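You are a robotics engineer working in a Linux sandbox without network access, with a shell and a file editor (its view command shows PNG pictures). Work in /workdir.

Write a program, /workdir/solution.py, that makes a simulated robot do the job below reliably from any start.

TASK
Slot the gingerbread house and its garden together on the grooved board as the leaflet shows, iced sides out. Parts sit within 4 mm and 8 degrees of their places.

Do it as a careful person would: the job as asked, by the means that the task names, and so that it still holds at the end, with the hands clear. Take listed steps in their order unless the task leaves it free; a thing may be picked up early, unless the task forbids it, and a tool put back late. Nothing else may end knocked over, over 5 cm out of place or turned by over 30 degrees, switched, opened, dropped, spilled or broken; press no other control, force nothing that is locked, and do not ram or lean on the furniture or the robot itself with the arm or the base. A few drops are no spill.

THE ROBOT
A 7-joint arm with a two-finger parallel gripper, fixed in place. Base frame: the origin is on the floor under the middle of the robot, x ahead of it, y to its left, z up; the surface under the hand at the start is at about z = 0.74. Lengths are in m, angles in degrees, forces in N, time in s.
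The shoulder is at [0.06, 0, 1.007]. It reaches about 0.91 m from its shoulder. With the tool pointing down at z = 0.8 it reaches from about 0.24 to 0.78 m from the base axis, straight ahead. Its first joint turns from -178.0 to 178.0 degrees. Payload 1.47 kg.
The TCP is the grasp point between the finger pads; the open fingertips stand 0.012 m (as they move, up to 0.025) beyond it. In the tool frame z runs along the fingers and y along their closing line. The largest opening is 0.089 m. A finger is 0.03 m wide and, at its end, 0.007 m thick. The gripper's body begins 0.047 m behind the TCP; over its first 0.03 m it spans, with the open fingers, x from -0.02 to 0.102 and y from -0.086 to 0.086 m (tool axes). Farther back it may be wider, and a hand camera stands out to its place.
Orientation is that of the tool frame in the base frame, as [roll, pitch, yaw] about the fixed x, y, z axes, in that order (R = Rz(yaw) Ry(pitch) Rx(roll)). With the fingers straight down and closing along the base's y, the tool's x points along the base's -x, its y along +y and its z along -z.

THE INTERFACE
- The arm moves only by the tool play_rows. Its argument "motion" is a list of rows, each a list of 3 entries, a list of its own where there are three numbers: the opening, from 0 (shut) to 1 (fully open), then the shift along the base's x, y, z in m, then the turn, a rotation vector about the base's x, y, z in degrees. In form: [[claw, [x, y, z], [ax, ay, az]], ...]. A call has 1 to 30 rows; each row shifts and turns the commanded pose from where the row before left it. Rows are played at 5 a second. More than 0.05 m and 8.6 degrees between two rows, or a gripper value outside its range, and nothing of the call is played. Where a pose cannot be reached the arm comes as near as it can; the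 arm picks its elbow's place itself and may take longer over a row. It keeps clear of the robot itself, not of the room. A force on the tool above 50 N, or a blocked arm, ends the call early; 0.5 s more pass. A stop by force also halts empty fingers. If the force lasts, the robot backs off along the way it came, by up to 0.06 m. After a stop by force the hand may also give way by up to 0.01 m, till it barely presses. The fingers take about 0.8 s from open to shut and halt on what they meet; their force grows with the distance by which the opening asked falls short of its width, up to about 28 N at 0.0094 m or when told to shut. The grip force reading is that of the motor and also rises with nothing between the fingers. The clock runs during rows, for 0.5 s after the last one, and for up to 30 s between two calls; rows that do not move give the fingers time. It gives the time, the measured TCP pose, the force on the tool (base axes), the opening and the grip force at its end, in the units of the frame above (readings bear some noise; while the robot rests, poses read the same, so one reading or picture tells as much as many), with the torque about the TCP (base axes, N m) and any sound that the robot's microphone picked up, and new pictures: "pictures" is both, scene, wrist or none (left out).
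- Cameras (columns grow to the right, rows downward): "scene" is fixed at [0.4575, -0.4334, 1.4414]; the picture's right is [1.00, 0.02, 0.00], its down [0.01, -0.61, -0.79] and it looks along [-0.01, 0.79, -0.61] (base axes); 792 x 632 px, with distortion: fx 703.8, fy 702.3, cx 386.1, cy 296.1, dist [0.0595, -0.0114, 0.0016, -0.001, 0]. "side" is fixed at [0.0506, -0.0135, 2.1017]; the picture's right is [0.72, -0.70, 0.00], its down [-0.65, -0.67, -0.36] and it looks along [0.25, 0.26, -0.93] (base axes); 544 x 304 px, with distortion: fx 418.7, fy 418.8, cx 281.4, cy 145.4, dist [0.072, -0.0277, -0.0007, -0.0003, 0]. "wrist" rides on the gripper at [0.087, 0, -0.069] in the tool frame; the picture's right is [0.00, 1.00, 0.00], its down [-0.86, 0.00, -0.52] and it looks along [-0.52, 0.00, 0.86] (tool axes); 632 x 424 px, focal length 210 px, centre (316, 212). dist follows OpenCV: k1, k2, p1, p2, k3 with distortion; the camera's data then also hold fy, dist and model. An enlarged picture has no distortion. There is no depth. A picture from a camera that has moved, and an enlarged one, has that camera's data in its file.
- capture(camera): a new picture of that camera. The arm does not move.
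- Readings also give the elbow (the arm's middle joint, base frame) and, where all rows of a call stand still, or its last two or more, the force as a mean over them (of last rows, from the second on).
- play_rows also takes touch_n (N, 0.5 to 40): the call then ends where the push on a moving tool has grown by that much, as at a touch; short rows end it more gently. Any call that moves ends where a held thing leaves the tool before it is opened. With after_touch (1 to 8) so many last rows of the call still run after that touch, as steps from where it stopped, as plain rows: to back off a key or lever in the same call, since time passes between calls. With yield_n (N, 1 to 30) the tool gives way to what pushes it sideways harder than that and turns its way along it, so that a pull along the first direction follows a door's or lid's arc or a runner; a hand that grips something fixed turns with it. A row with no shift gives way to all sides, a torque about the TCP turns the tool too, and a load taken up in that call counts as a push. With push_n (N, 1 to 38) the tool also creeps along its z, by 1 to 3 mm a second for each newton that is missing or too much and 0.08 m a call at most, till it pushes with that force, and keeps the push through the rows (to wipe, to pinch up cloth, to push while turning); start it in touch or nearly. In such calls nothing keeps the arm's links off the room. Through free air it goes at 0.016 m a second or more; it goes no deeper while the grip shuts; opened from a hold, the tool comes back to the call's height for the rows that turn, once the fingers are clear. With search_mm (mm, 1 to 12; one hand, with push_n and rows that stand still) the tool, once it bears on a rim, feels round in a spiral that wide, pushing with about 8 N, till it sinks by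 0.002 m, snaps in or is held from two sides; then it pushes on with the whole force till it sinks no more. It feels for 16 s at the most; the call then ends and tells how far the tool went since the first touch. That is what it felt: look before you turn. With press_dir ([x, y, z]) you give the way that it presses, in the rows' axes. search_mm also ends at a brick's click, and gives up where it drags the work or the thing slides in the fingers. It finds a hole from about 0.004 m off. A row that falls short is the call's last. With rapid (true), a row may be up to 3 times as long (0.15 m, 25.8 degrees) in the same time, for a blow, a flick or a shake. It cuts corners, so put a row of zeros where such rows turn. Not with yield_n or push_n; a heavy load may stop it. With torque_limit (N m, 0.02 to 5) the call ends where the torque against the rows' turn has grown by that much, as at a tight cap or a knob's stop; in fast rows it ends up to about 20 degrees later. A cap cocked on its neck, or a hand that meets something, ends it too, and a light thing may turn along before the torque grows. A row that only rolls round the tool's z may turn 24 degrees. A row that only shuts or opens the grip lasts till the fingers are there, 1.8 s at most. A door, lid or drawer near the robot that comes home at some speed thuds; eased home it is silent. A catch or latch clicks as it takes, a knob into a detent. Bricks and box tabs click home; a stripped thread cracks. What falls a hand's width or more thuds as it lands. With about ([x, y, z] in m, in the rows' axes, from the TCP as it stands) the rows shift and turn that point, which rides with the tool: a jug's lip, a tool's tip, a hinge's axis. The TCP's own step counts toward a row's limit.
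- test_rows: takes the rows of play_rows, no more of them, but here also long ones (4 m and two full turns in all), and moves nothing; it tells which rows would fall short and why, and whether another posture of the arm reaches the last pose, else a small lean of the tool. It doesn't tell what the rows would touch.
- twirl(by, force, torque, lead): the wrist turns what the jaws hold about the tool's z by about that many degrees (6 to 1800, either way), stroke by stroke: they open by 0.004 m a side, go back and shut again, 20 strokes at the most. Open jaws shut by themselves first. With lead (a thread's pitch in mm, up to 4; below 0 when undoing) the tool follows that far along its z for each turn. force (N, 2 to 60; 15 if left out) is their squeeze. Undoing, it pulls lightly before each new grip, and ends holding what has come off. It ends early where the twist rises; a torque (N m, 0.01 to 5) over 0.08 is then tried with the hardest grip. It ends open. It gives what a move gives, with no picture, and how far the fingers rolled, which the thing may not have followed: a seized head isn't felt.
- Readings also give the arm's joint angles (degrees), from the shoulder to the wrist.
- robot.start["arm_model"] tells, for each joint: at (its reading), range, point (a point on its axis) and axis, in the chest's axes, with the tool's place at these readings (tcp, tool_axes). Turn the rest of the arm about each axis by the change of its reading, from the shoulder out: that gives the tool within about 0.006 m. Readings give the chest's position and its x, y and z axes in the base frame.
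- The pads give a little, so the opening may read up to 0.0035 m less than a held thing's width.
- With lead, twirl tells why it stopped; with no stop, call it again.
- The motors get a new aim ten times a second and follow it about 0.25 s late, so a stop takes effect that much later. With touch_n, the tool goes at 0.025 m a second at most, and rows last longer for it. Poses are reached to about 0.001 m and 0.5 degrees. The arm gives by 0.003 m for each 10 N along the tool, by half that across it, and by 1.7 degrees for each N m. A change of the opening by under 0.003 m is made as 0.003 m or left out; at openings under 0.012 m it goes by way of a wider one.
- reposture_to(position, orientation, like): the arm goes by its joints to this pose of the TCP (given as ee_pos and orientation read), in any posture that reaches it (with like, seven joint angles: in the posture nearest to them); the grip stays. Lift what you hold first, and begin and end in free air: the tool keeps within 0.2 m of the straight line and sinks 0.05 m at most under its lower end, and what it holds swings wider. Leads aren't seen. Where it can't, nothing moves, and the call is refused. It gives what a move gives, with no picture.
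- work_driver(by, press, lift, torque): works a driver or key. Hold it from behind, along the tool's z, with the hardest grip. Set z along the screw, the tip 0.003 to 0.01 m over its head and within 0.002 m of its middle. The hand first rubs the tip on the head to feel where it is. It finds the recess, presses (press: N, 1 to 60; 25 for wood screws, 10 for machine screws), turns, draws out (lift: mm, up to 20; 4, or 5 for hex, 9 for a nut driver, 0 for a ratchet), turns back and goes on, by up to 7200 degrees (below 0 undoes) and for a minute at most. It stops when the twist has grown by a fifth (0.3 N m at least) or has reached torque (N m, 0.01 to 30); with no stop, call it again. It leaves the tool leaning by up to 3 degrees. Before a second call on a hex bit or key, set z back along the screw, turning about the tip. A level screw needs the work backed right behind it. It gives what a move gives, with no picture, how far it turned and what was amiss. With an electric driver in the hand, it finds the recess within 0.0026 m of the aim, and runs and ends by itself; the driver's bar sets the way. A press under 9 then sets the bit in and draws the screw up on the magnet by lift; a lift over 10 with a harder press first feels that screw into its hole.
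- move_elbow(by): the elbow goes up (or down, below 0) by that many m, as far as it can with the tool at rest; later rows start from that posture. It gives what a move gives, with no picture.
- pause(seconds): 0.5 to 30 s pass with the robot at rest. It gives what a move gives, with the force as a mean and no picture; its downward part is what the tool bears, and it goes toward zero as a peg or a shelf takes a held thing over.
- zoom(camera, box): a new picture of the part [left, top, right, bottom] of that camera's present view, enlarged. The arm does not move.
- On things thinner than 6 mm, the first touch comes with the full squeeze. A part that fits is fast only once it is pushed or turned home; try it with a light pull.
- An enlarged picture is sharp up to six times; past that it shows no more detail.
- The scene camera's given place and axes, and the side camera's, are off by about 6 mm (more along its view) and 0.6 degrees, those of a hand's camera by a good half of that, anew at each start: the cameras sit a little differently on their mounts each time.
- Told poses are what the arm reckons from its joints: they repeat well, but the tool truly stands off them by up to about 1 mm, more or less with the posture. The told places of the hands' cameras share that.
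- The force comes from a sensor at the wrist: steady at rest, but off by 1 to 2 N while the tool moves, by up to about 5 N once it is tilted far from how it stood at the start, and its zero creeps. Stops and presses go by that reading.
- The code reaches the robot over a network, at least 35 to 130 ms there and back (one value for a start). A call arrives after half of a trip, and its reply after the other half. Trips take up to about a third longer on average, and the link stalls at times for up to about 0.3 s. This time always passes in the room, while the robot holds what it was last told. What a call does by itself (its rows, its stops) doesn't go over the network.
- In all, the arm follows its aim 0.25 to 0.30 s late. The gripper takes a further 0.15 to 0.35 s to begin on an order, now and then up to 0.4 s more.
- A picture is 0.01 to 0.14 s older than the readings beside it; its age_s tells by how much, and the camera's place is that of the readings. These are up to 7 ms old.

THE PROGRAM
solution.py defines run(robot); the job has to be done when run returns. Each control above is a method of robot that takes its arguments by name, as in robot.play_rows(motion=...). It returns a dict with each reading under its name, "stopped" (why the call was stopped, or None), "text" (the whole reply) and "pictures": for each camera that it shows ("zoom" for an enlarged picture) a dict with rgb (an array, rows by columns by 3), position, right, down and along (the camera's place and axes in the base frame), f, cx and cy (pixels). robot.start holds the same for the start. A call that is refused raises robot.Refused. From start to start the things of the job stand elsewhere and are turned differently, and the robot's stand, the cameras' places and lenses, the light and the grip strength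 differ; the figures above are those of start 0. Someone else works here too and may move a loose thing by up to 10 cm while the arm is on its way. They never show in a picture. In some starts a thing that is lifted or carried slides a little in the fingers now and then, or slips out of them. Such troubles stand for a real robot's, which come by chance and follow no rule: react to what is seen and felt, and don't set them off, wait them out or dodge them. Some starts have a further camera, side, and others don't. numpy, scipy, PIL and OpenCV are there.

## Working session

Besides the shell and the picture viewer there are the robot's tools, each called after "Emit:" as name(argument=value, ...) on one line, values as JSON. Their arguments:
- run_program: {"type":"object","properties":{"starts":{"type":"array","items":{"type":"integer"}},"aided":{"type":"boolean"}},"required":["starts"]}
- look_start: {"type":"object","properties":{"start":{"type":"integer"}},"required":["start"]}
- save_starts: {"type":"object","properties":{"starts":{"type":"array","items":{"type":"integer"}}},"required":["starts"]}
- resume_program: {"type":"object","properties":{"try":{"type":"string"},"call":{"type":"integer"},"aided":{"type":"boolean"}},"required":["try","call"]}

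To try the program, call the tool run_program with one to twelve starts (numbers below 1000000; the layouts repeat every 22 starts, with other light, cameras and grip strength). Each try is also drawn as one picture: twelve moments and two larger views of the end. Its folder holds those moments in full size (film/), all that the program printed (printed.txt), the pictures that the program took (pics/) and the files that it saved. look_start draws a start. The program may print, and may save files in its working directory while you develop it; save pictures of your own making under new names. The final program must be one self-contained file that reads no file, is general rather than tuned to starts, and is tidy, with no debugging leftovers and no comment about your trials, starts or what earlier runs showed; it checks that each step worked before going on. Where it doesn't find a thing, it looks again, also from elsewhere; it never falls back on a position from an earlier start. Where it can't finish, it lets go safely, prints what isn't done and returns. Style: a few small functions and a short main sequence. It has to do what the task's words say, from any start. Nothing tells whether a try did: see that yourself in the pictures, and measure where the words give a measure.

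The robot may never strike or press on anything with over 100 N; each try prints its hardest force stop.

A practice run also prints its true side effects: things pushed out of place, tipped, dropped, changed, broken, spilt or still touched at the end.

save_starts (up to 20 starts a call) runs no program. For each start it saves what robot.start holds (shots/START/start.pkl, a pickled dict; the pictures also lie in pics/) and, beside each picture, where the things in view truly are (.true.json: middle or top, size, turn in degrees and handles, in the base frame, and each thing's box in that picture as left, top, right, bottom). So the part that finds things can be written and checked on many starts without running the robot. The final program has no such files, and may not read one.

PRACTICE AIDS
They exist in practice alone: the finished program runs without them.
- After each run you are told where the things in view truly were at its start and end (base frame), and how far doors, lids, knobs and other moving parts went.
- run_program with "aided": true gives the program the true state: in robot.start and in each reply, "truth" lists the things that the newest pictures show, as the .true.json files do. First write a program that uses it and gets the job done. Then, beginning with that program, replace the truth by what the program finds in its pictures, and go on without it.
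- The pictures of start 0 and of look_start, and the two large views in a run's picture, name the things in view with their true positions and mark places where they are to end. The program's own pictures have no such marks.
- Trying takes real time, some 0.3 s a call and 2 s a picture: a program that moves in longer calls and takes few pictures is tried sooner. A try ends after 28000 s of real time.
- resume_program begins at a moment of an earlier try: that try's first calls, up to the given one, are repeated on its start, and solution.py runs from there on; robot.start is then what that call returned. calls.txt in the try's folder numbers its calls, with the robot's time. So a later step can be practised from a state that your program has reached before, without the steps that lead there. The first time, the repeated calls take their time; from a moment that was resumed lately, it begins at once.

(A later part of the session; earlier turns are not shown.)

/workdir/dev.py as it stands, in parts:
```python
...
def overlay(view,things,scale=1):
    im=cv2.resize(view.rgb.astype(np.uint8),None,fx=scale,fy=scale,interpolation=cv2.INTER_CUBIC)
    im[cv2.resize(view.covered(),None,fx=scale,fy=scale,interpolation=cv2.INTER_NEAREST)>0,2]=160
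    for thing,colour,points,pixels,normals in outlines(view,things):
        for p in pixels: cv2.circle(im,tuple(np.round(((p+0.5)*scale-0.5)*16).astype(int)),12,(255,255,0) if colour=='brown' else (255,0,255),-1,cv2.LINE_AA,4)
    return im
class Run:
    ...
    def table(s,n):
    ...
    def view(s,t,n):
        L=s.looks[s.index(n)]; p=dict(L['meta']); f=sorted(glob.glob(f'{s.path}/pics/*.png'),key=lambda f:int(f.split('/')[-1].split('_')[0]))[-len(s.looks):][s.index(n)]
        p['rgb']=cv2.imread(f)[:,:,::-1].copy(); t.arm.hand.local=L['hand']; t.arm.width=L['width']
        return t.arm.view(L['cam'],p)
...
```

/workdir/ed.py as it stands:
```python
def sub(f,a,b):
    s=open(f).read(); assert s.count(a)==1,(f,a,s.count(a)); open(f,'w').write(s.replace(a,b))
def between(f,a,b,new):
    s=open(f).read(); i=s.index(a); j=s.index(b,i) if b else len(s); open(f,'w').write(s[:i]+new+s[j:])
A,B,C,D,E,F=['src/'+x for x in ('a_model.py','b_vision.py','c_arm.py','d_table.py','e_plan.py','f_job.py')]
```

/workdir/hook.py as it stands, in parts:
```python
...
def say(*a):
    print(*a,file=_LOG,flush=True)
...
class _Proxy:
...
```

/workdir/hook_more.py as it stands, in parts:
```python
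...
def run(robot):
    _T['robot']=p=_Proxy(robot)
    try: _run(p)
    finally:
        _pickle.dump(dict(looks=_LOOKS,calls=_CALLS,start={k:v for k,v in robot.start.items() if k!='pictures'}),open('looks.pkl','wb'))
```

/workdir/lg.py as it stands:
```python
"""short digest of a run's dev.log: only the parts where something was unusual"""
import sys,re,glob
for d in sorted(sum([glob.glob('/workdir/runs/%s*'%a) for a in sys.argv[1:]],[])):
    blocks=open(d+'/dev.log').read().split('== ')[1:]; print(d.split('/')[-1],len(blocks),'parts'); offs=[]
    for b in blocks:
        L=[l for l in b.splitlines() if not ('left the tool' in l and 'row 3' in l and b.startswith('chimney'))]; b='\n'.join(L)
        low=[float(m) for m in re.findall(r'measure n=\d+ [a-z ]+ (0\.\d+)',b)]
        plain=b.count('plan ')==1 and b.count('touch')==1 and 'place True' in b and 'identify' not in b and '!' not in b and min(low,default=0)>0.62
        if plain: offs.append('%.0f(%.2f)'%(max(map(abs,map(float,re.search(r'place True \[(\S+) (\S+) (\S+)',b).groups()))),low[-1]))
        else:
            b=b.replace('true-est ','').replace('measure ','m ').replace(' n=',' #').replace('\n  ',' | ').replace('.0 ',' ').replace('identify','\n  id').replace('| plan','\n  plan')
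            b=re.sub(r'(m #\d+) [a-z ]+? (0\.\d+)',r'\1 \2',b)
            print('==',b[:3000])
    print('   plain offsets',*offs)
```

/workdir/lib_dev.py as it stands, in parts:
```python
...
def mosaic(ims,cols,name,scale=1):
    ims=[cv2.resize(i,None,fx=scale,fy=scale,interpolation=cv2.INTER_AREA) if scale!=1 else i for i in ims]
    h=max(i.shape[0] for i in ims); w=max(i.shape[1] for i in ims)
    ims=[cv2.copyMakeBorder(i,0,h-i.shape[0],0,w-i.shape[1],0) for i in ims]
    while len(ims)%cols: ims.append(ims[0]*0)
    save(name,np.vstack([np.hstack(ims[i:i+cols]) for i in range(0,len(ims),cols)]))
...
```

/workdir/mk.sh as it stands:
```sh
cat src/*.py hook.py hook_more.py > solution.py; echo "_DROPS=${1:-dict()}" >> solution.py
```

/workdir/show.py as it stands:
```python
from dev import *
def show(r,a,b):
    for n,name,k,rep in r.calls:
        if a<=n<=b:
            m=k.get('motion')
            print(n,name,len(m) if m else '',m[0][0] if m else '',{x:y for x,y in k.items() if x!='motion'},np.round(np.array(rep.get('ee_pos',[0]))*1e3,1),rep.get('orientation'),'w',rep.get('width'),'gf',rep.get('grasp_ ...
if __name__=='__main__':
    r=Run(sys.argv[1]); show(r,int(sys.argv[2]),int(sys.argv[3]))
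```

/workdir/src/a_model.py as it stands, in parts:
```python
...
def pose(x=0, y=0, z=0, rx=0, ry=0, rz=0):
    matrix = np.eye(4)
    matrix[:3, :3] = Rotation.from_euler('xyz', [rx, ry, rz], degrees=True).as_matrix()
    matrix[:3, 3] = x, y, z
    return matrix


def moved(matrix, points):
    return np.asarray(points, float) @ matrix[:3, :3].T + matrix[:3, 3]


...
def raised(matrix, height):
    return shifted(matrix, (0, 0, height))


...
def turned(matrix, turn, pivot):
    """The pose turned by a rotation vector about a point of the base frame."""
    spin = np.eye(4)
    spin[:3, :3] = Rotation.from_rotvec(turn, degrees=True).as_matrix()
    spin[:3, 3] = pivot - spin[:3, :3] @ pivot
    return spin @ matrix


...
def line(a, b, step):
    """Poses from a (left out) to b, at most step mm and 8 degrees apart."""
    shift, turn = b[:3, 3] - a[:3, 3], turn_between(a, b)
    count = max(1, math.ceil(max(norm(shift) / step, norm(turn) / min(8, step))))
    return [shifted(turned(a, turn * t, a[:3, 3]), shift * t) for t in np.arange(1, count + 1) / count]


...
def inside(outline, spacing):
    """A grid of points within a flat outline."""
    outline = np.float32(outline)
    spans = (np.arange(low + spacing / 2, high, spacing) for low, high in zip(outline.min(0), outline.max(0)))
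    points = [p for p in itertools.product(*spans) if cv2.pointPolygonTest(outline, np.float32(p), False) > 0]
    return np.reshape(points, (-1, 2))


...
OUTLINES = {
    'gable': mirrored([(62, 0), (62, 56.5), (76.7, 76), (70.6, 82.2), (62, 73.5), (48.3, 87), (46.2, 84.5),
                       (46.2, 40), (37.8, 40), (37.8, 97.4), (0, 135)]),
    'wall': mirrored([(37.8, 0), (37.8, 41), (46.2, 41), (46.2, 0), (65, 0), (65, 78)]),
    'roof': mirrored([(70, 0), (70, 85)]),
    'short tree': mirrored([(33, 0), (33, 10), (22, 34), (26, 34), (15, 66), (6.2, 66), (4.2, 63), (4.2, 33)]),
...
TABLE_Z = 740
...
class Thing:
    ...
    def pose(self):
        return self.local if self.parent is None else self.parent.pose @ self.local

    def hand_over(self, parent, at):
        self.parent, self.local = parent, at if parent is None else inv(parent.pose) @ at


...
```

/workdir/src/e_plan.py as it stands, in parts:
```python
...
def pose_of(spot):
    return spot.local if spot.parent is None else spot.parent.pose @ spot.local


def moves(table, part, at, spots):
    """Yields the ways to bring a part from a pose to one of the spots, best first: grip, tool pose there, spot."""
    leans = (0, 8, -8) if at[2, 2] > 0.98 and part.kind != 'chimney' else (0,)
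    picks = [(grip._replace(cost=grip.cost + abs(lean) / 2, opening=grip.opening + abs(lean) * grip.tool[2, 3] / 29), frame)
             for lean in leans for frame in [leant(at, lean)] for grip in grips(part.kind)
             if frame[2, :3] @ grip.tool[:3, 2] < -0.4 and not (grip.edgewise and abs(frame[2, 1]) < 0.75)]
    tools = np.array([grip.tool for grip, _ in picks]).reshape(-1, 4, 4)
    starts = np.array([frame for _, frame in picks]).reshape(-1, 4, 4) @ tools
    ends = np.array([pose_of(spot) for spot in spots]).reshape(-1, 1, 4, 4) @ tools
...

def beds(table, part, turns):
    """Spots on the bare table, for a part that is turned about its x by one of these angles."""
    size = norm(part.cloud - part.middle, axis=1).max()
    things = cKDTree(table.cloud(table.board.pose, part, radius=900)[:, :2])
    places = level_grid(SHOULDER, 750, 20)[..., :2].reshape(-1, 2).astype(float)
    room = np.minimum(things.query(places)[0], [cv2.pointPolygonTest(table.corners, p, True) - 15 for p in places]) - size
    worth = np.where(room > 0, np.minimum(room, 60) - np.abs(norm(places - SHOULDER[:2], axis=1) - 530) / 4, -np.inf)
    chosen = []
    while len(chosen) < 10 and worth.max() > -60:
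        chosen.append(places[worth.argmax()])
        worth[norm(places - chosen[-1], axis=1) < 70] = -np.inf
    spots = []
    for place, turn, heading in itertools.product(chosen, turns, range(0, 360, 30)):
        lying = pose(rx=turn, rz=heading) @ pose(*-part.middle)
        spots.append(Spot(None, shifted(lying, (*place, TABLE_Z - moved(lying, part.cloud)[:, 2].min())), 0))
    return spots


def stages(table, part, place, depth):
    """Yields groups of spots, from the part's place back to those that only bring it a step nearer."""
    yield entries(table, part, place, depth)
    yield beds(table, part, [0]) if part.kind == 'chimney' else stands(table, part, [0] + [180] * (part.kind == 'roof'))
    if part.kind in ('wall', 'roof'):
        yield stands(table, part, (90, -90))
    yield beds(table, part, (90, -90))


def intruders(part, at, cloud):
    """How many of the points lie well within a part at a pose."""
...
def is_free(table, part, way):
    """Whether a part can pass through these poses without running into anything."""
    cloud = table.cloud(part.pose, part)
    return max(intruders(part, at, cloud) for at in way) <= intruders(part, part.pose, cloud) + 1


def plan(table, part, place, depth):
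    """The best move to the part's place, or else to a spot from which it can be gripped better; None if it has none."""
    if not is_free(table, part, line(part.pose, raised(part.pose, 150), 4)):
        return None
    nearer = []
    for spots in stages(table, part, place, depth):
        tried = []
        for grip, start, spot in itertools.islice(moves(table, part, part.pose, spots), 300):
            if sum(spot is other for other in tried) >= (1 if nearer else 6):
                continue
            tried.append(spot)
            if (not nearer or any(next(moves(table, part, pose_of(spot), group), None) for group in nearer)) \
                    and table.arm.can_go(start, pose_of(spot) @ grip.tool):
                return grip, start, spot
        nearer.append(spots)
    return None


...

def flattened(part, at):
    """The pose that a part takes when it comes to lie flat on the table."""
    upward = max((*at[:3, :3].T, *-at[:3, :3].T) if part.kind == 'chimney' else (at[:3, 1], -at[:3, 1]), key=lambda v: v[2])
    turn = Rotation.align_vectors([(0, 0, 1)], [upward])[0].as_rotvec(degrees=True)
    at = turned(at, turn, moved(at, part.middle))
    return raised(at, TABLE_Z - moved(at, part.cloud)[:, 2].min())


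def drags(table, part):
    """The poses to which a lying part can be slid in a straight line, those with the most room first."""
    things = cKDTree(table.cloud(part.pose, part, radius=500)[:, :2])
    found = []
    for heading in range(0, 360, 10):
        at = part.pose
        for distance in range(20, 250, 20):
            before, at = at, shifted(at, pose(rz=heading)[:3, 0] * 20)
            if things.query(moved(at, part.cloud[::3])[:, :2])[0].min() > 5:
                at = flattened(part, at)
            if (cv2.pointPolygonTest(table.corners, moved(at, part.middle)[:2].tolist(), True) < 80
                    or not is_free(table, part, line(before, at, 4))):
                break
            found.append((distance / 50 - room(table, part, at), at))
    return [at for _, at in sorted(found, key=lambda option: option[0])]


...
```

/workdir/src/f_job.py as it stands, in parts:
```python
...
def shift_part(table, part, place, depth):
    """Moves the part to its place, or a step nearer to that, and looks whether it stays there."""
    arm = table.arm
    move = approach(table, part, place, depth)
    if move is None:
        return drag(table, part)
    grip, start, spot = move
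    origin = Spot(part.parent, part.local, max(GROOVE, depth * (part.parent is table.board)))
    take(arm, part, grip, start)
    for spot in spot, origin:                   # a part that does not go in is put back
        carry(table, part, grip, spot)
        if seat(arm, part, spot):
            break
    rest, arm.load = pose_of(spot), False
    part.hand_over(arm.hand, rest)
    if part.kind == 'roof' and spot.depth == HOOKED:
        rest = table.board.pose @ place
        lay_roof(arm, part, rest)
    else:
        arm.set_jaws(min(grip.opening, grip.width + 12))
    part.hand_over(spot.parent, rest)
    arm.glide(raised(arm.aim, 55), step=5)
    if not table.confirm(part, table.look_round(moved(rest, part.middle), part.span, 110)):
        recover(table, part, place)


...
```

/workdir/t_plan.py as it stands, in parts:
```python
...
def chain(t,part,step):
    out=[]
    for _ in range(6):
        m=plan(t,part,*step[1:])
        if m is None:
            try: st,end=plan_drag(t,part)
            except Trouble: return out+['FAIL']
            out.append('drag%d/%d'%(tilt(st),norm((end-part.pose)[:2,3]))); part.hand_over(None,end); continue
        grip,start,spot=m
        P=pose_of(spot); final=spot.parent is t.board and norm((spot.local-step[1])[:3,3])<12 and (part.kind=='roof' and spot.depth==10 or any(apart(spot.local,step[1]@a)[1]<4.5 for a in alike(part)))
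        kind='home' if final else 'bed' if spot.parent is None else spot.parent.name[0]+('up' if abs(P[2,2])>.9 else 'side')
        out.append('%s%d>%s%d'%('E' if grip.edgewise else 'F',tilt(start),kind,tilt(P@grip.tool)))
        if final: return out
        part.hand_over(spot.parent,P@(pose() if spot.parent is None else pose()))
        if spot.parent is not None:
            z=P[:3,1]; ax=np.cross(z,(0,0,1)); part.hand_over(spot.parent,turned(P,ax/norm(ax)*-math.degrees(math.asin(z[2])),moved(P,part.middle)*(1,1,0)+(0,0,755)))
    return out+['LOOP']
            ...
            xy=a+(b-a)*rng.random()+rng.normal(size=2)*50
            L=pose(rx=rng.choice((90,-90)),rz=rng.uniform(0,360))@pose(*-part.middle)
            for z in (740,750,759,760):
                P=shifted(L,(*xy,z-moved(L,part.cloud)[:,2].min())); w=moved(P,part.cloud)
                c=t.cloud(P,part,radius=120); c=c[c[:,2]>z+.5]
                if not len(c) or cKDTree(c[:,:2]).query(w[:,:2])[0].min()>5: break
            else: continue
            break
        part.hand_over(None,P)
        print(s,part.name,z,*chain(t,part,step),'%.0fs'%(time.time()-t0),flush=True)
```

View /workdir/pics/v.png

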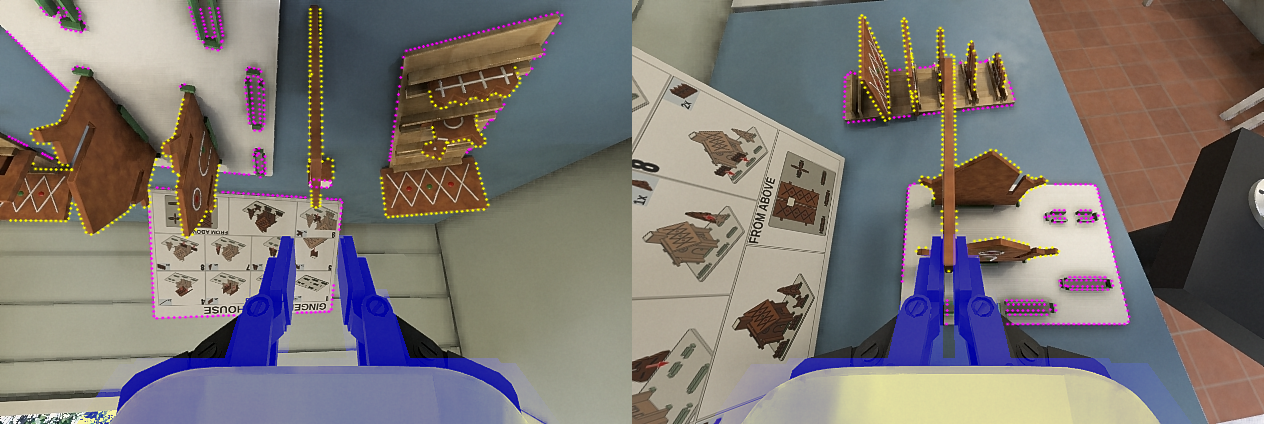

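```bash
cd /workdir && python3 - <<'E'
from ed import *
sub(E,'''def beds(table, part, turns):
    """Spots on the bare table, for a part that is turned about its x by one of these angles."""''','''def beds(table, part, leans, turn=0):
    """Spots on the bare table, for a part that is turned so in its plane and leans by one of these angles."""''')
sub(E,'''    for place, turn, heading in itertools.product(chosen, turns, range(0, 360, 30)):
        lying = pose(rx=turn, rz=heading) @ pose(*-part.middle)''','''    for place, lean, heading in itertools.product(chosen, leans, range(0, 360, 30)):
        lying = pose(rx=lean, rz=heading) @ pose(ry=turn) @ pose(*-part.middle)''')
sub(E,'''    yield beds(table, part, (90, -90))
''','''    yield beds(table, part, (90, -90))
    if part.kind != 'chimney':                  # one that stands on its side is leant over and let lie down
        yield beds(table, part, (30, -30), math.degrees(math.atan2(-part.pose[2, 0], part.pose[2, 2])))
''')
sub(E,'''def moves(table, part, at, spots):''','''def flattened(part, at):
    """The pose that a part takes when it comes to lie flat on the table."""
    axes = at[:3, :3].T if part.kind == 'chimney' else at[:3, 1:2].T
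    turn = Rotation.align_vectors([(0, 0, 1)], [max((*axes, *-axes), key=lambda axis: axis[2])])[0]
    at = turned(at, turn.as_rotvec(degrees=True), moved(at, part.middle))
    return raised(at, TABLE_Z - moved(at, part.cloud)[:, 2].min())


def left_at(part, spot):
    return flattened(part, spot.local) if spot.parent is None else pose_of(spot)


def moves(table, part, at, spots):''')
between(E,'''def flattened(part, at):
    """The pose that a part takes when it comes to lie flat on the table."""
    upward''','def drags','')
sub(E,"any(next(moves(table, part, pose_of(spot), group), None)","any(next(moves(table, part, left_at(part, spot), group), None)")
sub(E,'''    found = []
    for heading in range(0, 360, 10):
        at = part.pose''','''    margin = lambda at: cv2.pointPolygonTest(table.corners, moved(at, part.middle)[:2].tolist(), True)
    found = []
    for heading in range(0, 360, 10):
        at = part.pose''')
sub(E,'''            if (cv2.pointPolygonTest(table.corners, moved(at, part.middle)[:2].tolist(), True) < 80
                    or not is_free(table, part, line(before, at, 4))):''','''            if margin(at) < min(80, margin(before)) or not is_free(table, part, line(before, at, 4)):''')
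sub(F,'''    rest, arm.load = pose_of(spot), False
    part.hand_over(arm.hand, rest)
''','''    rest, arm.load = left_at(part, spot), False
    part.hand_over(arm.hand, pose_of(spot))
''')
s=open('t_plan.py').read()
s=s.replace("part.hand_over(spot.parent,P@(pose() if spot.parent is None else pose()))","part.hand_over(spot.parent,left_at(part,spot))")
s=s.replace("L=pose(rx=rng.choice((90,-90)),rz=rng.uniform(0,360))@pose(*-part.middle)","""L=pose(rx=rng.choice((90,-90)),rz=rng.uniform(0,360))@pose(*-part.middle)
            if len(sys.argv)>3:
                o=np.array(OUTLINES[part.kind],np.float32); h=cv2.convexHull(o)[:,0]; com=inside(o,2).mean(0); ok=[]
                for p,q in zip(h,np.roll(h,-1,0)):
                    d=(q-p)/norm(q-p)
                    if 3<(com-p)@d<norm(q-p)-3:
                        nn=np.array([d[1],-d[0]]); nn*=np.sign(nn@(com-p)); ok.append(math.degrees(math.atan2(-nn[0],nn[1])))
                ang=rng.choice(ok); L=pose(rz=rng.uniform(0,360))@pose(ry=ang)@pose(*-part.middle)""")
s=s.replace("print(s,part.name,z,","print(s,part.name,z,round(ang) if len(sys.argv)>3 else '',")
open('t_plan.py','w').write(s)
E
ls /tmp/table*.pkl | wc -l; (python3 t_plan.py 1 36 edge > /tmp/o1 2>&1 & python3 t_plan.py 2 36 edge > /tmp/o2 2>&1; wait); cat /tmp/o1 /tmp/o2
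```

```text
11
5 window gable 759 0 F0>home0 1s
4 door gable 760 -79 F59>home20 0s
4 wall 740 -90 F0>rside5 F60>home30 3s
10 wall 760 0 F0>home0 0s
4 roof 760 0 F0>home14 1s
2 roof 750 90 F60>home33 0s
8 chimney 740 90 F40>home50 1s
9 short tree 759 180 F0>bed30 E0>bed0 E25>home65 7s
4 tall tree 740 0 F10>home10 2s
10 fence 740 -90 F30>home60 1s
4 fence 740 -90 F30>rup60 F10>home11 24s
8 dog 740 0 F0>home0 0s
0 window gable 750 79 F39>home40 0s
4 door gable 759 -143 F13>bed33 E15>bed15 E25>rup60 F20>home20 2s
0 wall 760 90 F30>rup60 F20>home20 9s
7 wall 760 180 F50>rside40 F40>home50 1s
7 roof 740 90 F50>bup42 F0>bup14 F0>bup14 F0>bup14 F0>bup14 F0>bup14 LOOP 0s
2 roof 750 0 F0>home14 0s
7 chimney 740 -90 F60>home30 1s
0 short tree 760 0 F10>home10 0s
8 tall tree 740 -105 F55>home50 1s
9 fence 759 90 F60>home30 1s
10 fence 740 90 F30>home60 1s
4 dog 750 -165 F15>bed33 E35>rup50 F10>home10 6s
4 window gable 759 0 F0>bup5 F21>home20 0s
5 door gable 759 -79 F39>home40 0s
2 wall 740 -90 F40>home50 1s
0 wall 750 0 F13>home10 8s
8 roof 750 90 F50>bup42 F0>bup14 F0>bup14 F0>bup14 F0>bup14 F0>bup14 LOOP 0s
8 roof 740 90 F60>home33 0s
9 chimney 750 180 F30>bed60 F40>home50 54s
1 short tree 759 180 F0>bed30 E20>rup65 F30>home30 5s
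5 tall tree 750 105 F65>home40 2s
1 fence 740 90 F40>home50 2s
5 fence 759 180 F0>bed30 E0>bed0 E60>home34 83s
0 dog 750 -165 F5>bed30 E0>bed0 E35>bup50 F8>home0 15s
9 window gable 759 0 F40>home40 1s
7 door gable 760 0 F20>home20 0s
9 wall 759 0 F0>home0 2s
2 wall 759 180 F30>rside60 F60>home30 7s
5 roof 760 180 F0>bup14 F0>bup14 F0>bup14 F0>bup14 F0>bup14 F0>bup14 LOOP 1s
5 roof 740 90 F60>home33 0s
6 chimney 760 0 F0>home0 1s
6 short tree 760 180 F0>bed30 E20>rup65 F30>home30 5s
6 tall tree 760 0 F10>home10 3s
3 fence 759 90 F10>bed31 E55>bup30 F10>home11 53s
9 fence 740 -90 F0>bed30 E60>home34 28s
4 dog 740 0 F0>rup5 F10>home10 14s
10 window gable 759 0 F10>home10 0s
6 door gable 759 -143 F13>bed33 E5>bed5 E40>rup45 F0>home0 2s
8 wall 760 180 F50>rside40 F60>home30 2s
2 wall 750 0 F0>home0 1s
4 roof 750 0 F0>home14 0s
2 roof 760 0 F0>home14 0s
9 chimney 750 0 F10>home10 1s
1 short tree 759 180 F0>bed30 E20>rup65 F30>home30 5s
7 tall tree 750 0 F10>home10 8s
2 fence 740 -90 F0>bed30 E60>home34 1s
1 fence 750 -90 F30>bed41 E50>home44 16s
4 dog 759 85 drag20/80 E25>rup60 F10>home10 5s
4 window gable 759 0 F8>home0 0s
10 door gable 759 -79 F39>home40 0s
10 wall 740 90 F30>rup60 F0>home0 1s
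3 wall 750 90 F60>home30 1s
4 roof 760 180 F0>bup14 F0>bup14 F0>bup14 F0>bup14 F0>bup14 F0>bup14 LOOP 0s
9 roof 760 90 F50>bup42 F0>bup14 F0>bup14 F0>bup14 F0>bup14 F0>bup14 LOOP 0s
5 chimney 750 180 F30>bed60 F40>home50 85s
8 short tree 740 0 F0>home0 0s
6 tall tree 760 0 F10>home10 2s
3 fence 740 180 F0>bed30 E0>bed0 E55>bup30 F10>home11 46s
9 fence 759 0 F10>home11 11s
9 dog 759 -90 F30>rup60 F0>home0 14s
```

```bash
cd /workdir && python3 - <<'E'
from ed import *
sub('hook_more.py',"    _T['robot']=p=_Proxy(robot)\n","""    _T['robot']=p=_Proxy(robot)
    global _DROPS
    if isinstance(_DROPS,float):
        g=np.random.default_rng(int(abs(sum(robot.start['ee_pos']))*1e5+_DROPS*1000)); _DROPS={k:round(g.uniform(.15,.9),2) for k in range(12) if g.random()<_DROPS}; say('drops',_DROPS)
""")
E
sh mk.sh 0.4
```

```text
(no output)
```

Emit:
run_program(starts=[2,5,6,8], aided=true)

```text
start 2: the program ran to its end; ended at 571 s after 277 calls; force stops 0; side effects: none; picture: runs/030_start2/film.png
truly, at the start (base frame, m): grooved board middle [0.483, 0.265, 0.749], turned 46.0 degrees; gingerbread fence middle [0.268, 0.375, 0.767], turned -28.0 degrees; gingerbread dog middle [0.296, 0.424, 0.778], turned -28.0 degrees; gingerbread wall middle [0.322, 0.474, 0.787], turned -28.0 degrees; gingerbread roof middle [0.349, 0.524, 0.79], turned -28.0 degrees; gingerbread door gable middle [0.376, 0.573, 0.815], turned -28.0 degrees; gingerbread fence middle [0.636, -0.035, 0.767], turned -24.0 degrees; gingerbread short tree middle [0.658, 0.013, 0.781], turned -24.0 degrees; gingerbread tall tree middle [0.68, 0.061, 0.797], turned -24.0 degrees; gingerbread wall middle [0.702, 0.109, 0.787], turned -24.0 degrees; gingerbread roof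 middle [0.724, 0.158, 0.79], turned -24.0 degrees; gingerbread window gable middle [0.746, 0.206, 0.815], turned -24.0 degrees; gingerbread chimney middle [0.07, 0.47, 0.762], turned 17.0 degrees; cooling rack middle [0.322, 0.474, 0.75], turned -28.0 degrees
truly, at the end (base frame, m): grooved board middle [0.483, 0.265, 0.749], turned 46.0 degrees; gingerbread fence middle [0.268, 0.375, 0.767], turned -28.0 degrees; gingerbread dog middle [0.296, 0.424, 0.778], turned -28.0 degrees; gingerbread wall middle [0.405, 0.22, 0.789], turned -44.0 degrees; gingerbread roof middle [0.41, 0.226, 0.855], turned -45.0 degrees; gingerbread door gable middle [0.464, 0.221, 0.817], turned 46.0 degrees; gingerbread fence middle [0.636, -0.035, 0.767], turned -24.0 degrees; gingerbread short tree middle [0.658, 0.013, 0.781], turned -24.0 degrees; gingerbread tall tree middle [0.68, 0.061, 0.797], turned -24.0 degrees; gingerbread wall middle [0.465, 0.28, 0.789], turned 135.0 degrees; gingerbread roof middle [0.458, 0.274, 0.855], turned 135.0 degrees; gingerbread window gable middle [0.405, 0.28, 0.817], turned -135.0 degrees; gingerbread chimney middle [0.385, 0.34, 0.762], turned 176.0 degrees; cooling rack middle [0.322, 0.474, 0.75], turned -28.0 degrees
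Looking for the window gable: let fall.
Looking for the door gable: let fall.
Looking for the chimney: let fall.
Stopped: the chimney was not found again. Not in place: chimney, short tree, tall tree, fence, fence, dog.

start 5: the program ran to its end; ended at 609 s after 323 calls; force stops 0; side effects: none; picture: runs/030_start5/film.png
truly, at the start (base frame, m): grooved board middle [0.469, 0.28, 0.749], turned 72.0 degrees; gingerbread fence middle [0.15, 0.355, 0.767], turned -48.0 degrees; gingerbread dog middle [0.192, 0.392, 0.778], turned -48.0 degrees; gingerbread wall middle [0.233, 0.431, 0.787], turned -48.0 degrees; gingerbread roof middle [0.275, 0.469, 0.79], turned -48.0 degrees; gingerbread door gable middle [0.316, 0.507, 0.815], turned -48.0 degrees; gingerbread fence middle [0.63, -0.028, 0.767], turned -56.0 degrees; gingerbread short tree middle [0.674, 0.001, 0.781], turned -56.0 degrees; gingerbread tall tree middle [0.718, 0.031, 0.797], turned -56.0 degrees; gingerbread wall middle [0.762, 0.06, 0.787], turned -56.0 degrees; gingerbread roof middle [0.806, 0.09, 0.79], turned -56.0 degrees; gingerbread window gable middle [0.85, 0.119, 0.815], turned -56.0 degrees; gingerbread chimney middle [0.375, 0.611, 0.762], turned 46.0 degrees; cooling rack middle [0.233, 0.431, 0.75], turned -48.0 degrees; leaflet middle [0.749, 0.449, 0.873], turned -43.0 degrees
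truly, at the end (base frame, m): grooved board middle [0.469, 0.28, 0.749], turned 72.0 degrees; gingerbread fence middle [0.15, 0.354, 0.767], turned -48.0 degrees; gingerbread dog middle [0.192, 0.392, 0.778], turned -48.0 degrees; gingerbread wall middle [0.419, 0.205, 0.789], turned -18.0 degrees; gingerbread roof middle [0.796, 0.083, 0.809], turned 34.0 degrees; gingerbread door gable middle [0.47, 0.232, 0.817], turned 73.0 degrees; gingerbread fence middle [0.629, -0.028, 0.767], turned -56.0 degrees; gingerbread short tree middle [0.673, 0.001, 0.781], turned -56.0 degrees; gingerbread tall tree middle [0.717, 0.031, 0.797], turned -56.0 degrees; gingerbread wall middle [0.444, 0.285, 0.789], turned 162.0 degrees; gingerbread roof middle [0.811, 0.094, 0.79], turned -56.0 degrees; gingerbread window gable middle [0.391, 0.259, 0.817], turned -107.0 degrees; gingerbread chimney middle [0.375, 0.611, 0.762], turned 46.0 degrees; cooling rack middle [0.739, 0.045, 0.75], turned -56.0 degrees; leaflet middle [0.749, 0.449, 0.873], turned -43.0 degrees
Looking for the window gable: let fall.
Looking for the door gable: let fall.
Looking for the roof: let fall.
Stopped: there is no way to take the roof. Not in place: roof, roof, chimney, short tree, tall tree, fence, fence, dog.

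start 6: the program ran to its end; ended at 578 s after 275 calls; force stops 0; side effects: gb roof was dropped, not set down; gb wall was dropped, not set down; gb wall was dropped, not set down; picture: runs/030_start6/film.png
truly, at the start (base frame, m): grooved board middle [0.436, 0.378, 0.749], turned 155.0 degrees; gingerbread fence middle [0.112, 0.5, 0.767], turned -56.0 degrees; gingerbread dog middle [0.159, 0.53, 0.778], turned -56.0 degrees; gingerbread wall middle [0.206, 0.562, 0.787], turned -56.0 degrees; gingerbread roof middle [0.253, 0.593, 0.79], turned -56.0 degrees; gingerbread door gable middle [0.3, 0.624, 0.815], turned -56.0 degrees; gingerbread fence middle [0.536, 0.063, 0.767], turned -47.0 degrees; gingerbread short tree middle [0.574, 0.1, 0.781], turned -47.0 degrees; gingerbread tall tree middle [0.613, 0.136, 0.797], turned -47.0 degrees; gingerbread wall middle [0.651, 0.173, 0.787], turned -47.0 degrees; gingerbread roof middle [0.69, 0.209, 0.79], turned -47.0 degrees; gingerbread window gable middle [0.729, 0.245, 0.815], turned -47.0 degrees; gingerbread chimney middle [0.123, 0.713, 0.762], turned -93.0 degrees; cooling rack middle [0.632, 0.154, 0.75], turned -47.0 degrees
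truly, at the end (base frame, m): grooved board middle [0.436, 0.378, 0.749], turned 155.0 degrees; gingerbread fence middle [0.112, 0.5, 0.767], turned -56.0 degrees; gingerbread dog middle [0.159, 0.53, 0.778], turned -56.0 degrees; gingerbread wall middle [0.504, 0.319, 0.789], turned 65.0 degrees; gingerbread roof middle [0.498, 0.322, 0.855], turned 65.0 degrees; gingerbread door gable middle [0.485, 0.375, 0.817], turned 155.0 degrees; gingerbread fence middle [0.536, 0.063, 0.767], turned -47.0 degrees; gingerbread short tree middle [0.574, 0.1, 0.781], turned -47.0 degrees; gingerbread tall tree middle [0.613, 0.136, 0.797], turned -47.0 degrees; gingerbread wall middle [0.428, 0.353, 0.789], turned -115.0 degrees; gingerbread roof middle [0.667, 0.186, 0.815], turned -137.0 degrees; gingerbread window gable middle [0.447, 0.296, 0.818], turned -25.0 degrees; gingerbread chimney middle [0.123, 0.713, 0.762], turned -93.0 degrees; cooling rack middle [0.632, 0.154, 0.75], turned -47.0 degrees
Looking for the wall: let fall.
Looking for the wall: let fall.
Looking for the roof: let fall.
Stopped: there is no way to take the roof. Not in place: roof, chimney, short tree, tall tree, fence, fence, dog.

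start 8: the program ran to its end; ended at 445 s after 216 calls; force stops 0; side effects: none; picture: runs/030_start8/film.png
truly, at the start (base frame, m): grooved board middle [0.459, -0.229, 0.749], turned 76.0 degrees; gingerbread fence middle [0.309, 0.103, 0.767], turned -84.0 degrees; gingerbread dog middle [0.365, 0.108, 0.778], turned -84.0 degrees; gingerbread wall middle [0.421, 0.115, 0.787], turned -84.0 degrees; gingerbread roof middle [0.476, 0.121, 0.79], turned -84.0 degrees; gingerbread door gable middle [0.532, 0.126, 0.815], turned -84.0 degrees; gingerbread fence middle [0.331, -0.574, 0.767], turned -78.0 degrees; gingerbread short tree middle [0.382, -0.563, 0.781], turned -78.0 degrees; gingerbread tall tree middle [0.434, -0.551, 0.797], turned -78.0 degrees; gingerbread wall middle [0.486, -0.54, 0.787], turned -78.0 degrees; gingerbread roof middle [0.538, -0.529, 0.79], turned -78.0 degrees; gingerbread window gable middle [0.589, -0.517, 0.815], turned -78.0 degrees; gingerbread chimney middle [0.642, 0.102, 0.762], turned 101.0 degrees; cooling rack middle [0.46, -0.546, 0.75], turned -78.0 degrees
truly, at the end (base frame, m): grooved board middle [0.459, -0.229, 0.749], turned 76.0 degrees; gingerbread fence middle [0.309, 0.103, 0.767], turned -84.0 degrees; gingerbread dog middle [0.365, 0.108, 0.778], turned -84.0 degrees; gingerbread wall middle [0.415, -0.308, 0.789], turned -14.0 degrees; gingerbread roof middle [0.417, -0.301, 0.855], turned -14.0 degrees; gingerbread door gable middle [0.465, -0.277, 0.817], turned 76.0 degrees; gingerbread fence middle [0.331, -0.574, 0.767], turned -78.0 degrees; gingerbread short tree middle [0.382, -0.563, 0.781], turned -78.0 degrees; gingerbread tall tree middle [0.434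, -0.551, 0.797], turned -78.0 degrees; gingerbread wall middle [0.435, -0.227, 0.789], turned 166.0 degrees; gingerbread roof middle [0.434, -0.234, 0.855], turned 166.0 degrees; gingerbread window gable middle [0.384, -0.257, 0.817], turned -104.0 degrees; gingerbread chimney middle [0.507, -0.102, 0.772], turned 91.0 degrees; cooling rack middle [0.421, 0.115, 0.75], turned -84.0 degrees
Looking for the window gable: let fall.
Looking for the door gable: let fall.
Looking for the chimney: let fall.
Stopped: the chimney was not found again. Not in place: chimney, short tree, tall tree, fence, fence, dog.
```

```bash
cd /workdir; python3 lg.py 030
```

```text
030_start2 7 parts
== window gable #16 
  plan F10 > board 10 depth 12 | m #19 0.86 [0.5 -0.9 -0.5] yaw 0 tilt 0 | held #22 w 5.9/7 |  ! 24 None ['heard: thud'] t 56.5 | LET FALL at [530 259 972] | 
  id #42 window gable True 0.88 [577 314 746] [543 323 775] normal [-0.19 -0.19 -0.96] [1.6 -0.6 -1.0] yaw -1 tilt 103 | review #42 0 
  plan E8 > None 20 depth 0 | m #45 0.71 [1.1 -1 -0.9] yaw -0 tilt 103 | reach #48 True [-0.5 -0.1 0.7] | held #50 w 71.0/75.6 | no touch #55 [0.2 1.9 -0.2 -0.1 -0 0.1] | m #65 0.82 [0.2 -0.7 -1.0] yaw -1 tilt 90 | in place False [-16.7 -345.2 -74.9 -15.9 -119.2 119.2] 
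  plan E30 > board 60 depth 12 | m #70 0.77 [0.2 -0.3 -0.5] yaw -1 tilt 90 | reach #73 True [-0.3 -1 -1.2] | held #75 w 71.0/75.6 | m #79 0.97 [0.7 0.2 2.3] yaw 0 tilt 1 | touch #82 [-0.3 0.3 -0.8 0.3 0.1 -0.0] | m #93 0.91 [0.9 0.7 1.6] yaw 0 tilt 0 | in place True [-0.1 -0.9 -1.3 -0 -0.2 0.2]
== door gable #93 
  plan F0 > board 0 depth 12 | m #96 0.89 [1.4 -0.8 -0.5] yaw 1 tilt 0 | held #99 w 5.9/7 |  ! 101 None ['heard: thud'] t 214.4 | LET FALL at [463 221 899] | 
  id #119 door gable True 0.89 [474 211 815] [463 222 749] normal [-0.70 0.68 0.24] [-0.7 0.1 1.8] yaw 0 tilt 14 | review #119 1 
  plan F14 > board 0 depth 12 | m #122 0.93 [-0.7 0.1 1.8] yaw 0 tilt 14 | held #125 w 5.9/7 | m #127 0.93 [-1.4 -0.5 2.2] yaw 0 tilt 0 | touch #130 [-0 -0.7 -1.1 0 -0 0.0] | m #140 0.87 [-1.2 -1 1.0] yaw 0 tilt 0 | in place True [-0 -0.5 -0.5 0.1 0.1 -0.0]
== chimney #234 
  plan F0 > board 0 depth 10 | m #237 0.83 [0.2 0 0.2] yaw 0 tilt 0 | held #240 w 34.4/36 |  ! 242 None ['heard: thud'] t 509.3 | LET FALL at [373 317 950] | 
  id #260 chimney False 0.40 [385 341 782] [373 317 920] normal [0.94 -0.34 -0.00] [-25.5 4 -179.8] yaw -74 tilt 180 | 
  id #276 chimney False 0.26 [381 344 794] [373 317 920] normal [0.94 -0.34 -0.00] [-25.5 4 -179.8] yaw -74 tilt 180
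   plain offsets 3(0.75) 1(0.89) 1(0.92) 1(0.90)
030_start5 5 parts
== window gable #15 
  plan F41 > board 40 depth 12 | m #18 0.90 [0.9 -0.7 -0.5] yaw -0 tilt 0 | held #21 w 6.0/7 |  ! 23 None ['heard: thud'] t 54.2 | LET FALL at [475 236 990] | 
  id #41 window gable True 0.87 [457 254 746] [509 245 761] normal [0.02 -0.01 1.00] [0.8 -0.2 0.5] yaw -0 tilt 90 | review #41 0 
  plan E44 > board 45 depth 12 | m #45 0.87 [0.9 -0.1 0.5] yaw -0 tilt 90 | reach #48 True [1.5 0.5 0.4] | held #50 w 71.2/75.6 | m #53 0.85 [-0.4 -0.7 2.6] yaw 0 tilt 4 | touch #56 [-1 -0.1 -3.3 -0.2 0.2 0.0] | m #66 0.89 [0.4 -0 0.6] yaw -0 tilt 0 | in place True [-0.8 -0.7 -1.5 0.1 0.1 0.3]
== door gable #66 
  plan F0 > board 0 depth 12 | m #69 0.83 [0.1 0 -0.5] yaw -0 tilt 0 | held #72 w 5.6/7 |  ! 74 None ['heard: thud'] t 149.1 | LET FALL at [365 419 1020] | 
  id #92 door gable True 0.75 [353 420 758] [355 450 747] normal [0.59 0.62 0.52] [0.6 -0.1 0.7] yaw 0 tilt 33 | review #92 6 | 
  id #108 dog True 0.81 [191 393 778] [191 393 747] normal [0.74 0.68 -0.00] [-0.2 -0.4 0.8] yaw -1 tilt 0 | 
  id #124 roof True 0.97 [270 464 790] [276 469 748] normal [0.72 0.67 0.19] [-0.6 -0.7 0.1] yaw -1 tilt 11 
  plan F31 > board 10 depth 12 | m #127 0.90 [0.7 0.5 0.7] yaw 0 tilt 33 | held #130 w 5.6/7 | m #133 0.89 [0.5 0.2 -5.9] yaw -0 tilt 3 | touch #136 [0.5 -0.9 8.7 -0 -0.1 0.1] | pressed [0.8 -1.1 8.6 -0 -0.2 0.1] | touch #140 [-4.3 1.4 7.9 0.1 0.4 0.0] | pressed [-5.4 1.4 6.3 0.5 1.9 0.1] | touch #144 [-4.7 1.6 6.1 0.6 1.1 -0.1] | pressed [-4.6 1.8 4.9 1.1 2.2 -0.2] | m #155 0.85 [0.2 -0 1.4] yaw -0 tilt 0 | in place True [-1.2 1 -2.2 0.3 -0.3 0.2]
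== roof #202 
  plan F11 > board 14 depth 10 | m #205 0.87 [0.2 -0.6 0.2] yaw -0 tilt 10 | held #208 w 5.2/7 | LET FALL at [388 246 968] | 
  id #228 roof True 0.89 [352 345 746] [351 391 749] normal [-0.12 0.04 0.99] [-1 1.5 0.3] yaw 0 tilt 84 | review #228 5 
  plan E20 > rack 60 depth 12 | m #231 0.93 [-0 0.7 0.2] yaw 0 tilt 84 | reach #234 True [-0.1 -0.3 2.7] | held #236 w 79.6/85 | m #239 0.85 [-0 1.4 1.7] yaw 7 tilt 90 | touch #242 [11.6 1.4 -0.2 0.1 -0.4 -0.4] | pressed [10.9 0.5 -0 0.2 -0.2 -0.2] | touch #246 [11.2 2.2 -0.3 0.2 -0.4 0.1] | pressed [10.9 1.4 -0.3 0.3 -0.4 -0.1] | touch #250 [10.9 1.7 -0.5 -0.3 -0.3 -0.2] | pressed [10.8 0.7 -0.4 0.3 -0.3 -0.3] | touch #254 [10.6 3.1 -0.4 0.4 -0.2 0.2] | pressed [10.5 2.6 0.4 -0.1 -0.2 0.0] | touch #258 [10.4 0.9 -0.3 -0.1 -0.1 -0.2] | pressed [10 -0.2 0.4 -0.2 -0 -0.2] | touch #262 [10.2 1.5 -0.3 -0.3 -0 -0.1] | pressed [10.1 1.1 -0.2 -0.2 -0 -0.4] | m #274 0.11 [-5.8 -37.5 0.3] yaw 0 tilt 90 | 
  id #290 roof True 0.66 [789 75 746] [772 118 810] normal [-0.63 -0.46 0.62] [-0.7 0.7 -0.0] yaw 0 tilt 90 | review #290 4 | 
  id #306 fence True 0.94 [629 -28 767] [630 -28 747] normal [0.83 0.56 0.02] [-0.8 -0.5 0.7] yaw 0 tilt 0 | 
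  id #322 roof True 0.97 [812 94 790] [818 98 832] normal [0.82 0.55 -0.17] [0.6 -0.9 0.3] yaw 180 tilt 11 | in place False [397.8 28.3 -38.4 137.8 -33.9 86.4] | no plan
   plain offsets 2(0.74) 2(0.83)
030_start6 6 parts
== wall #59 
  plan F0 > board 0 depth 100 | m #62 0.85 [0.5 0.6 0.0] yaw 1 tilt 0 | held #65 w 5.5/7 |  ! 67 None ['heard: thud'] t 153.2 | LET FALL at [342 450 985] | 
  id #85 wall True 0.75 [263 486 806] [304 478 747] normal [0.23 0.97 0.02] [-0.5 -0.5 3.2] yaw 0 tilt 10 | review #85 5 
  plan F10 > board 0 depth 100 | m #88 0.90 [-0.5 -0.4 3.3] yaw 0 tilt 10 | held #91 w 5.5/7 | m #93 0.80 [0.5 -0.4 3.6] yaw 0 tilt 0 | no touch #98 [0.1 -0.1 -2.9 -0 0.1 0.0] | m #108 0.84 [-0.2 -0.4 2.5] yaw 0 tilt 0 | in place True [0.8 0.5 -1.9 0.4 -0.4 0.0]
== wall #108 
  plan F0 > board 0 depth 100 | m #111 0.81 [-0.8 0.1 0.0] yaw -0 tilt 0 | held #114 w 5.5/7 |  ! 116 None ['heard: thud'] t 256.9 | LET FALL at [588 224 984] | 
  id #134 wall False 0.35 [684 194 770] [588 224 909] normal [0.92 0.38 -0.00] [23.2 66.6 -161.7] yaw 12 tilt 16 | 
  id #142 wall True 0.71 [624 278 770] [650 223 749] normal [0.79 0.56 -0.26] [0.1 -0.5 -0.4] yaw -0 tilt 16 | review #142 7 | 
  id #158 roof True 0.98 [695 214 789] [700 218 831] normal [0.72 0.68 -0.17] [-0.4 -0 -0.5] yaw 180 tilt 10 
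  plan F25 > board 20 depth 100 | m #162 0.89 [-0.1 -0.7 -0.5] yaw -0 tilt 16 | held #165 w 5.5/7 | m #167 0.83 [-0.2 0.1 0.5] yaw -0 tilt 0 | touch #172 [-0 0.4 0.8 -0.2 0.2 0.2] | m #182 0.80 [0.4 -0.3 2.0] yaw 0 tilt 0 | in place True [0.2 0.9 -1.5 -0.2 0.1 -0.0]
== roof #206 
  plan F22 > board 24 depth 10 | m #209 0.90 [-0 -0.4 -0.4] yaw 180 tilt 10 | held #212 w 5.3/7 | LET FALL at [425 360 930] | 
  id #232 roof True 0.87 [335 412 746] [300 435 760] normal [0.01 -0.00 1.00] [0.8 1.8 0.2] yaw 180 tilt 90 | review #232 5 
  plan E35 > rack 50 depth 12 | m #237 0.93 [2.2 1.2 0.1] yaw 180 tilt 90 | reach #240 True [1.3 0.3 1.2] | held #242 w 80.1/85 | m #245 0.91 [4.9 1.6 0.3] yaw 180 tilt 90 | no touch #248 [-2.7 -0.7 0.4 0.2 0 0.1] | m #258 0.21 [-1.7 -15.6 1.4] yaw 180 tilt 90 | 
  id #274 roof True 0.64 [449 346 851] [454 286 806] normal [0.84 -0.52 0.15] [41 25.4 14.6] yaw -113 tilt 45 | review #274 8 | in place False [8.3 67.1 2.4 37.7 -76.2 -44.8] | no plan
   plain offsets 1(0.90) 1(0.68) 1(0.89)
030_start8 7 parts
== window gable #16 
  plan F20 > board 20 depth 12 | m #19 0.88 [-0.9 0.5 -0.5] yaw -0 tilt 0 | held #22 w 6.1/7 | LET FALL at [384 -252 897] | 
  id #42 window gable True 0.85 [382 -258 814] [382 -258 747] normal [0.97 -0.25 -0.00] [0.1 -0.4 2.1] yaw 0 tilt 0 | review #42 0
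== door gable #42 
  plan F0 > board 0 depth 12 | m #45 0.92 [-0.2 -0.6 -0.5] yaw 0 tilt 0 | held #48 w 5.8/7 |  ! 50 None ['heard: thud'] t 108.8 | LET FALL at [508 -36 975] | 
  id #68 door gable True 0.62 [491 12 746] [510 -2 738] normal [0.56 0.83 -0.01] [0.1 0.7 1.4] yaw 1 tilt 0 | review #68 4 
  plan F0 > board 0 depth 12 | m #71 0.84 [0.4 0.7 1.4] yaw 1 tilt 0 | held #74 w 5.8/7 | m #76 0.93 [1.1 -0.4 1.5] yaw -0 tilt 1 | touch #79 [0.5 -0.1 -1.2 0.1 -0 -0.0] | m #89 0.75 [0.2 -0.4 2.3] yaw -0 tilt 0 | in place True [0.6 -0.2 -2.7 -0 -0.2 0.2]
== chimney #181 
  plan F0 > board 0 depth 10 | m #184 0.72 [0.8 -0.4 0.3] yaw 0 tilt 0 | held #187 w 34.6/36 |  ! 189 None ['heard: thud'] t 400.7 | LET FALL at [465 -165 951] | 
  id #215 chimney False 0.40 [507 -110 746] [465 -165 921] normal [-1.00 0.08 -0.00] [65.9 -37.4 -170.8] yaw 6 tilt 0
   plain offsets 2(0.85) 1(0.95) 1(0.86) 2(0.81)
```

```bash
cd /workdir && python3 show.py 030_start5 236 244 | cut -c1-200; cat > t_v.py <<'E'
from dev import *
ims=[]
for run,n in (('030_start5',239),('030_start5',290),('030_start6',258),('030_start6',274)):
    r=Run(run); t,part=r.table(n); ims.append(overlay(r.view(t,n),t.things))
mosaic(ims,2,'v')
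E
python3 t_v.py
```

```text
236 play_rows 6 0.85 {} [411.2 375.2 783.7] [174.7, 19.9, 21.4] w 0.0796 gf 14.6 F [0.2, -0.3, -0.6] None [29.7, 39.1, 19.7, 93.6, -9.1, 69.8, 29.8]
237 play_rows 28 0.85 {} [758.8  58.  911. ] [-179.1, -59.4, 33.5] w 0.08 gf 14.5 F [-1.0, -0.4, -1.2] None [-22.8, 33.4, 29.2, 100.2, 90.1, 17.8, -120.8]
238 capture   {'camera': 'wrist'} [0.] None w None gf None F None None None
239 capture   {'camera': 'wrist'} [0.] None w None gf None F None None None
240 play_rows 2 0.85 {} [755.7  55.6 906.5] [-179.3, -59.9, 33.2] w 0.08 gf 14.7 F [-1.2, -0.5, -1.4] None [-23.5, 33.5, 29.8, 100.9, 93.4, 17.7, -124.3]
241 play_rows 1 0.85 {'touch_n': 4} [755.8  55.9 906.8] [-179.4, -59.9, 33.2] w 0.08 gf 14.5 F [-1.3, -0.3, -1.5] None [-23.5, 33.5, 29.8, 100.9, 93.4, 17.6, -124.3]
242 play_rows 20 0.85 {'touch_n': 4} [755.9  56.4 881.4] [-179.2, -60.0, 33.1] w 0.08 gf 14.0 F [-0.8, -0.5, 0.3] stopped in row 16: the force on the tool changed b [-23.3, 36.5, 29.6, 100.0, 97.8, 17
243 play_rows 12 0.85 {'push_n': 6, 'press_dir': [0, 0, -1], 'yield_n': 1.5} [756.5  56.8 880.8] [-179.6, -60.2, 33.5] w 0.08 gf 14.6 F [-1.2, -0.1, 5.7] None [-23.3, 36.7, 29.6, 99.8, 98.4, 17.7, -13
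244 play_rows 4 0.85 {} [756.4  56.7 880.9] [-179.5, -60.0, 33.4] w 0.0796 gf 14.8 F [-0.3, -0.1, 2.5] None [-23.1, 36.6, 29.5, 99.8, 98.0, 17.7, -130.6]
```

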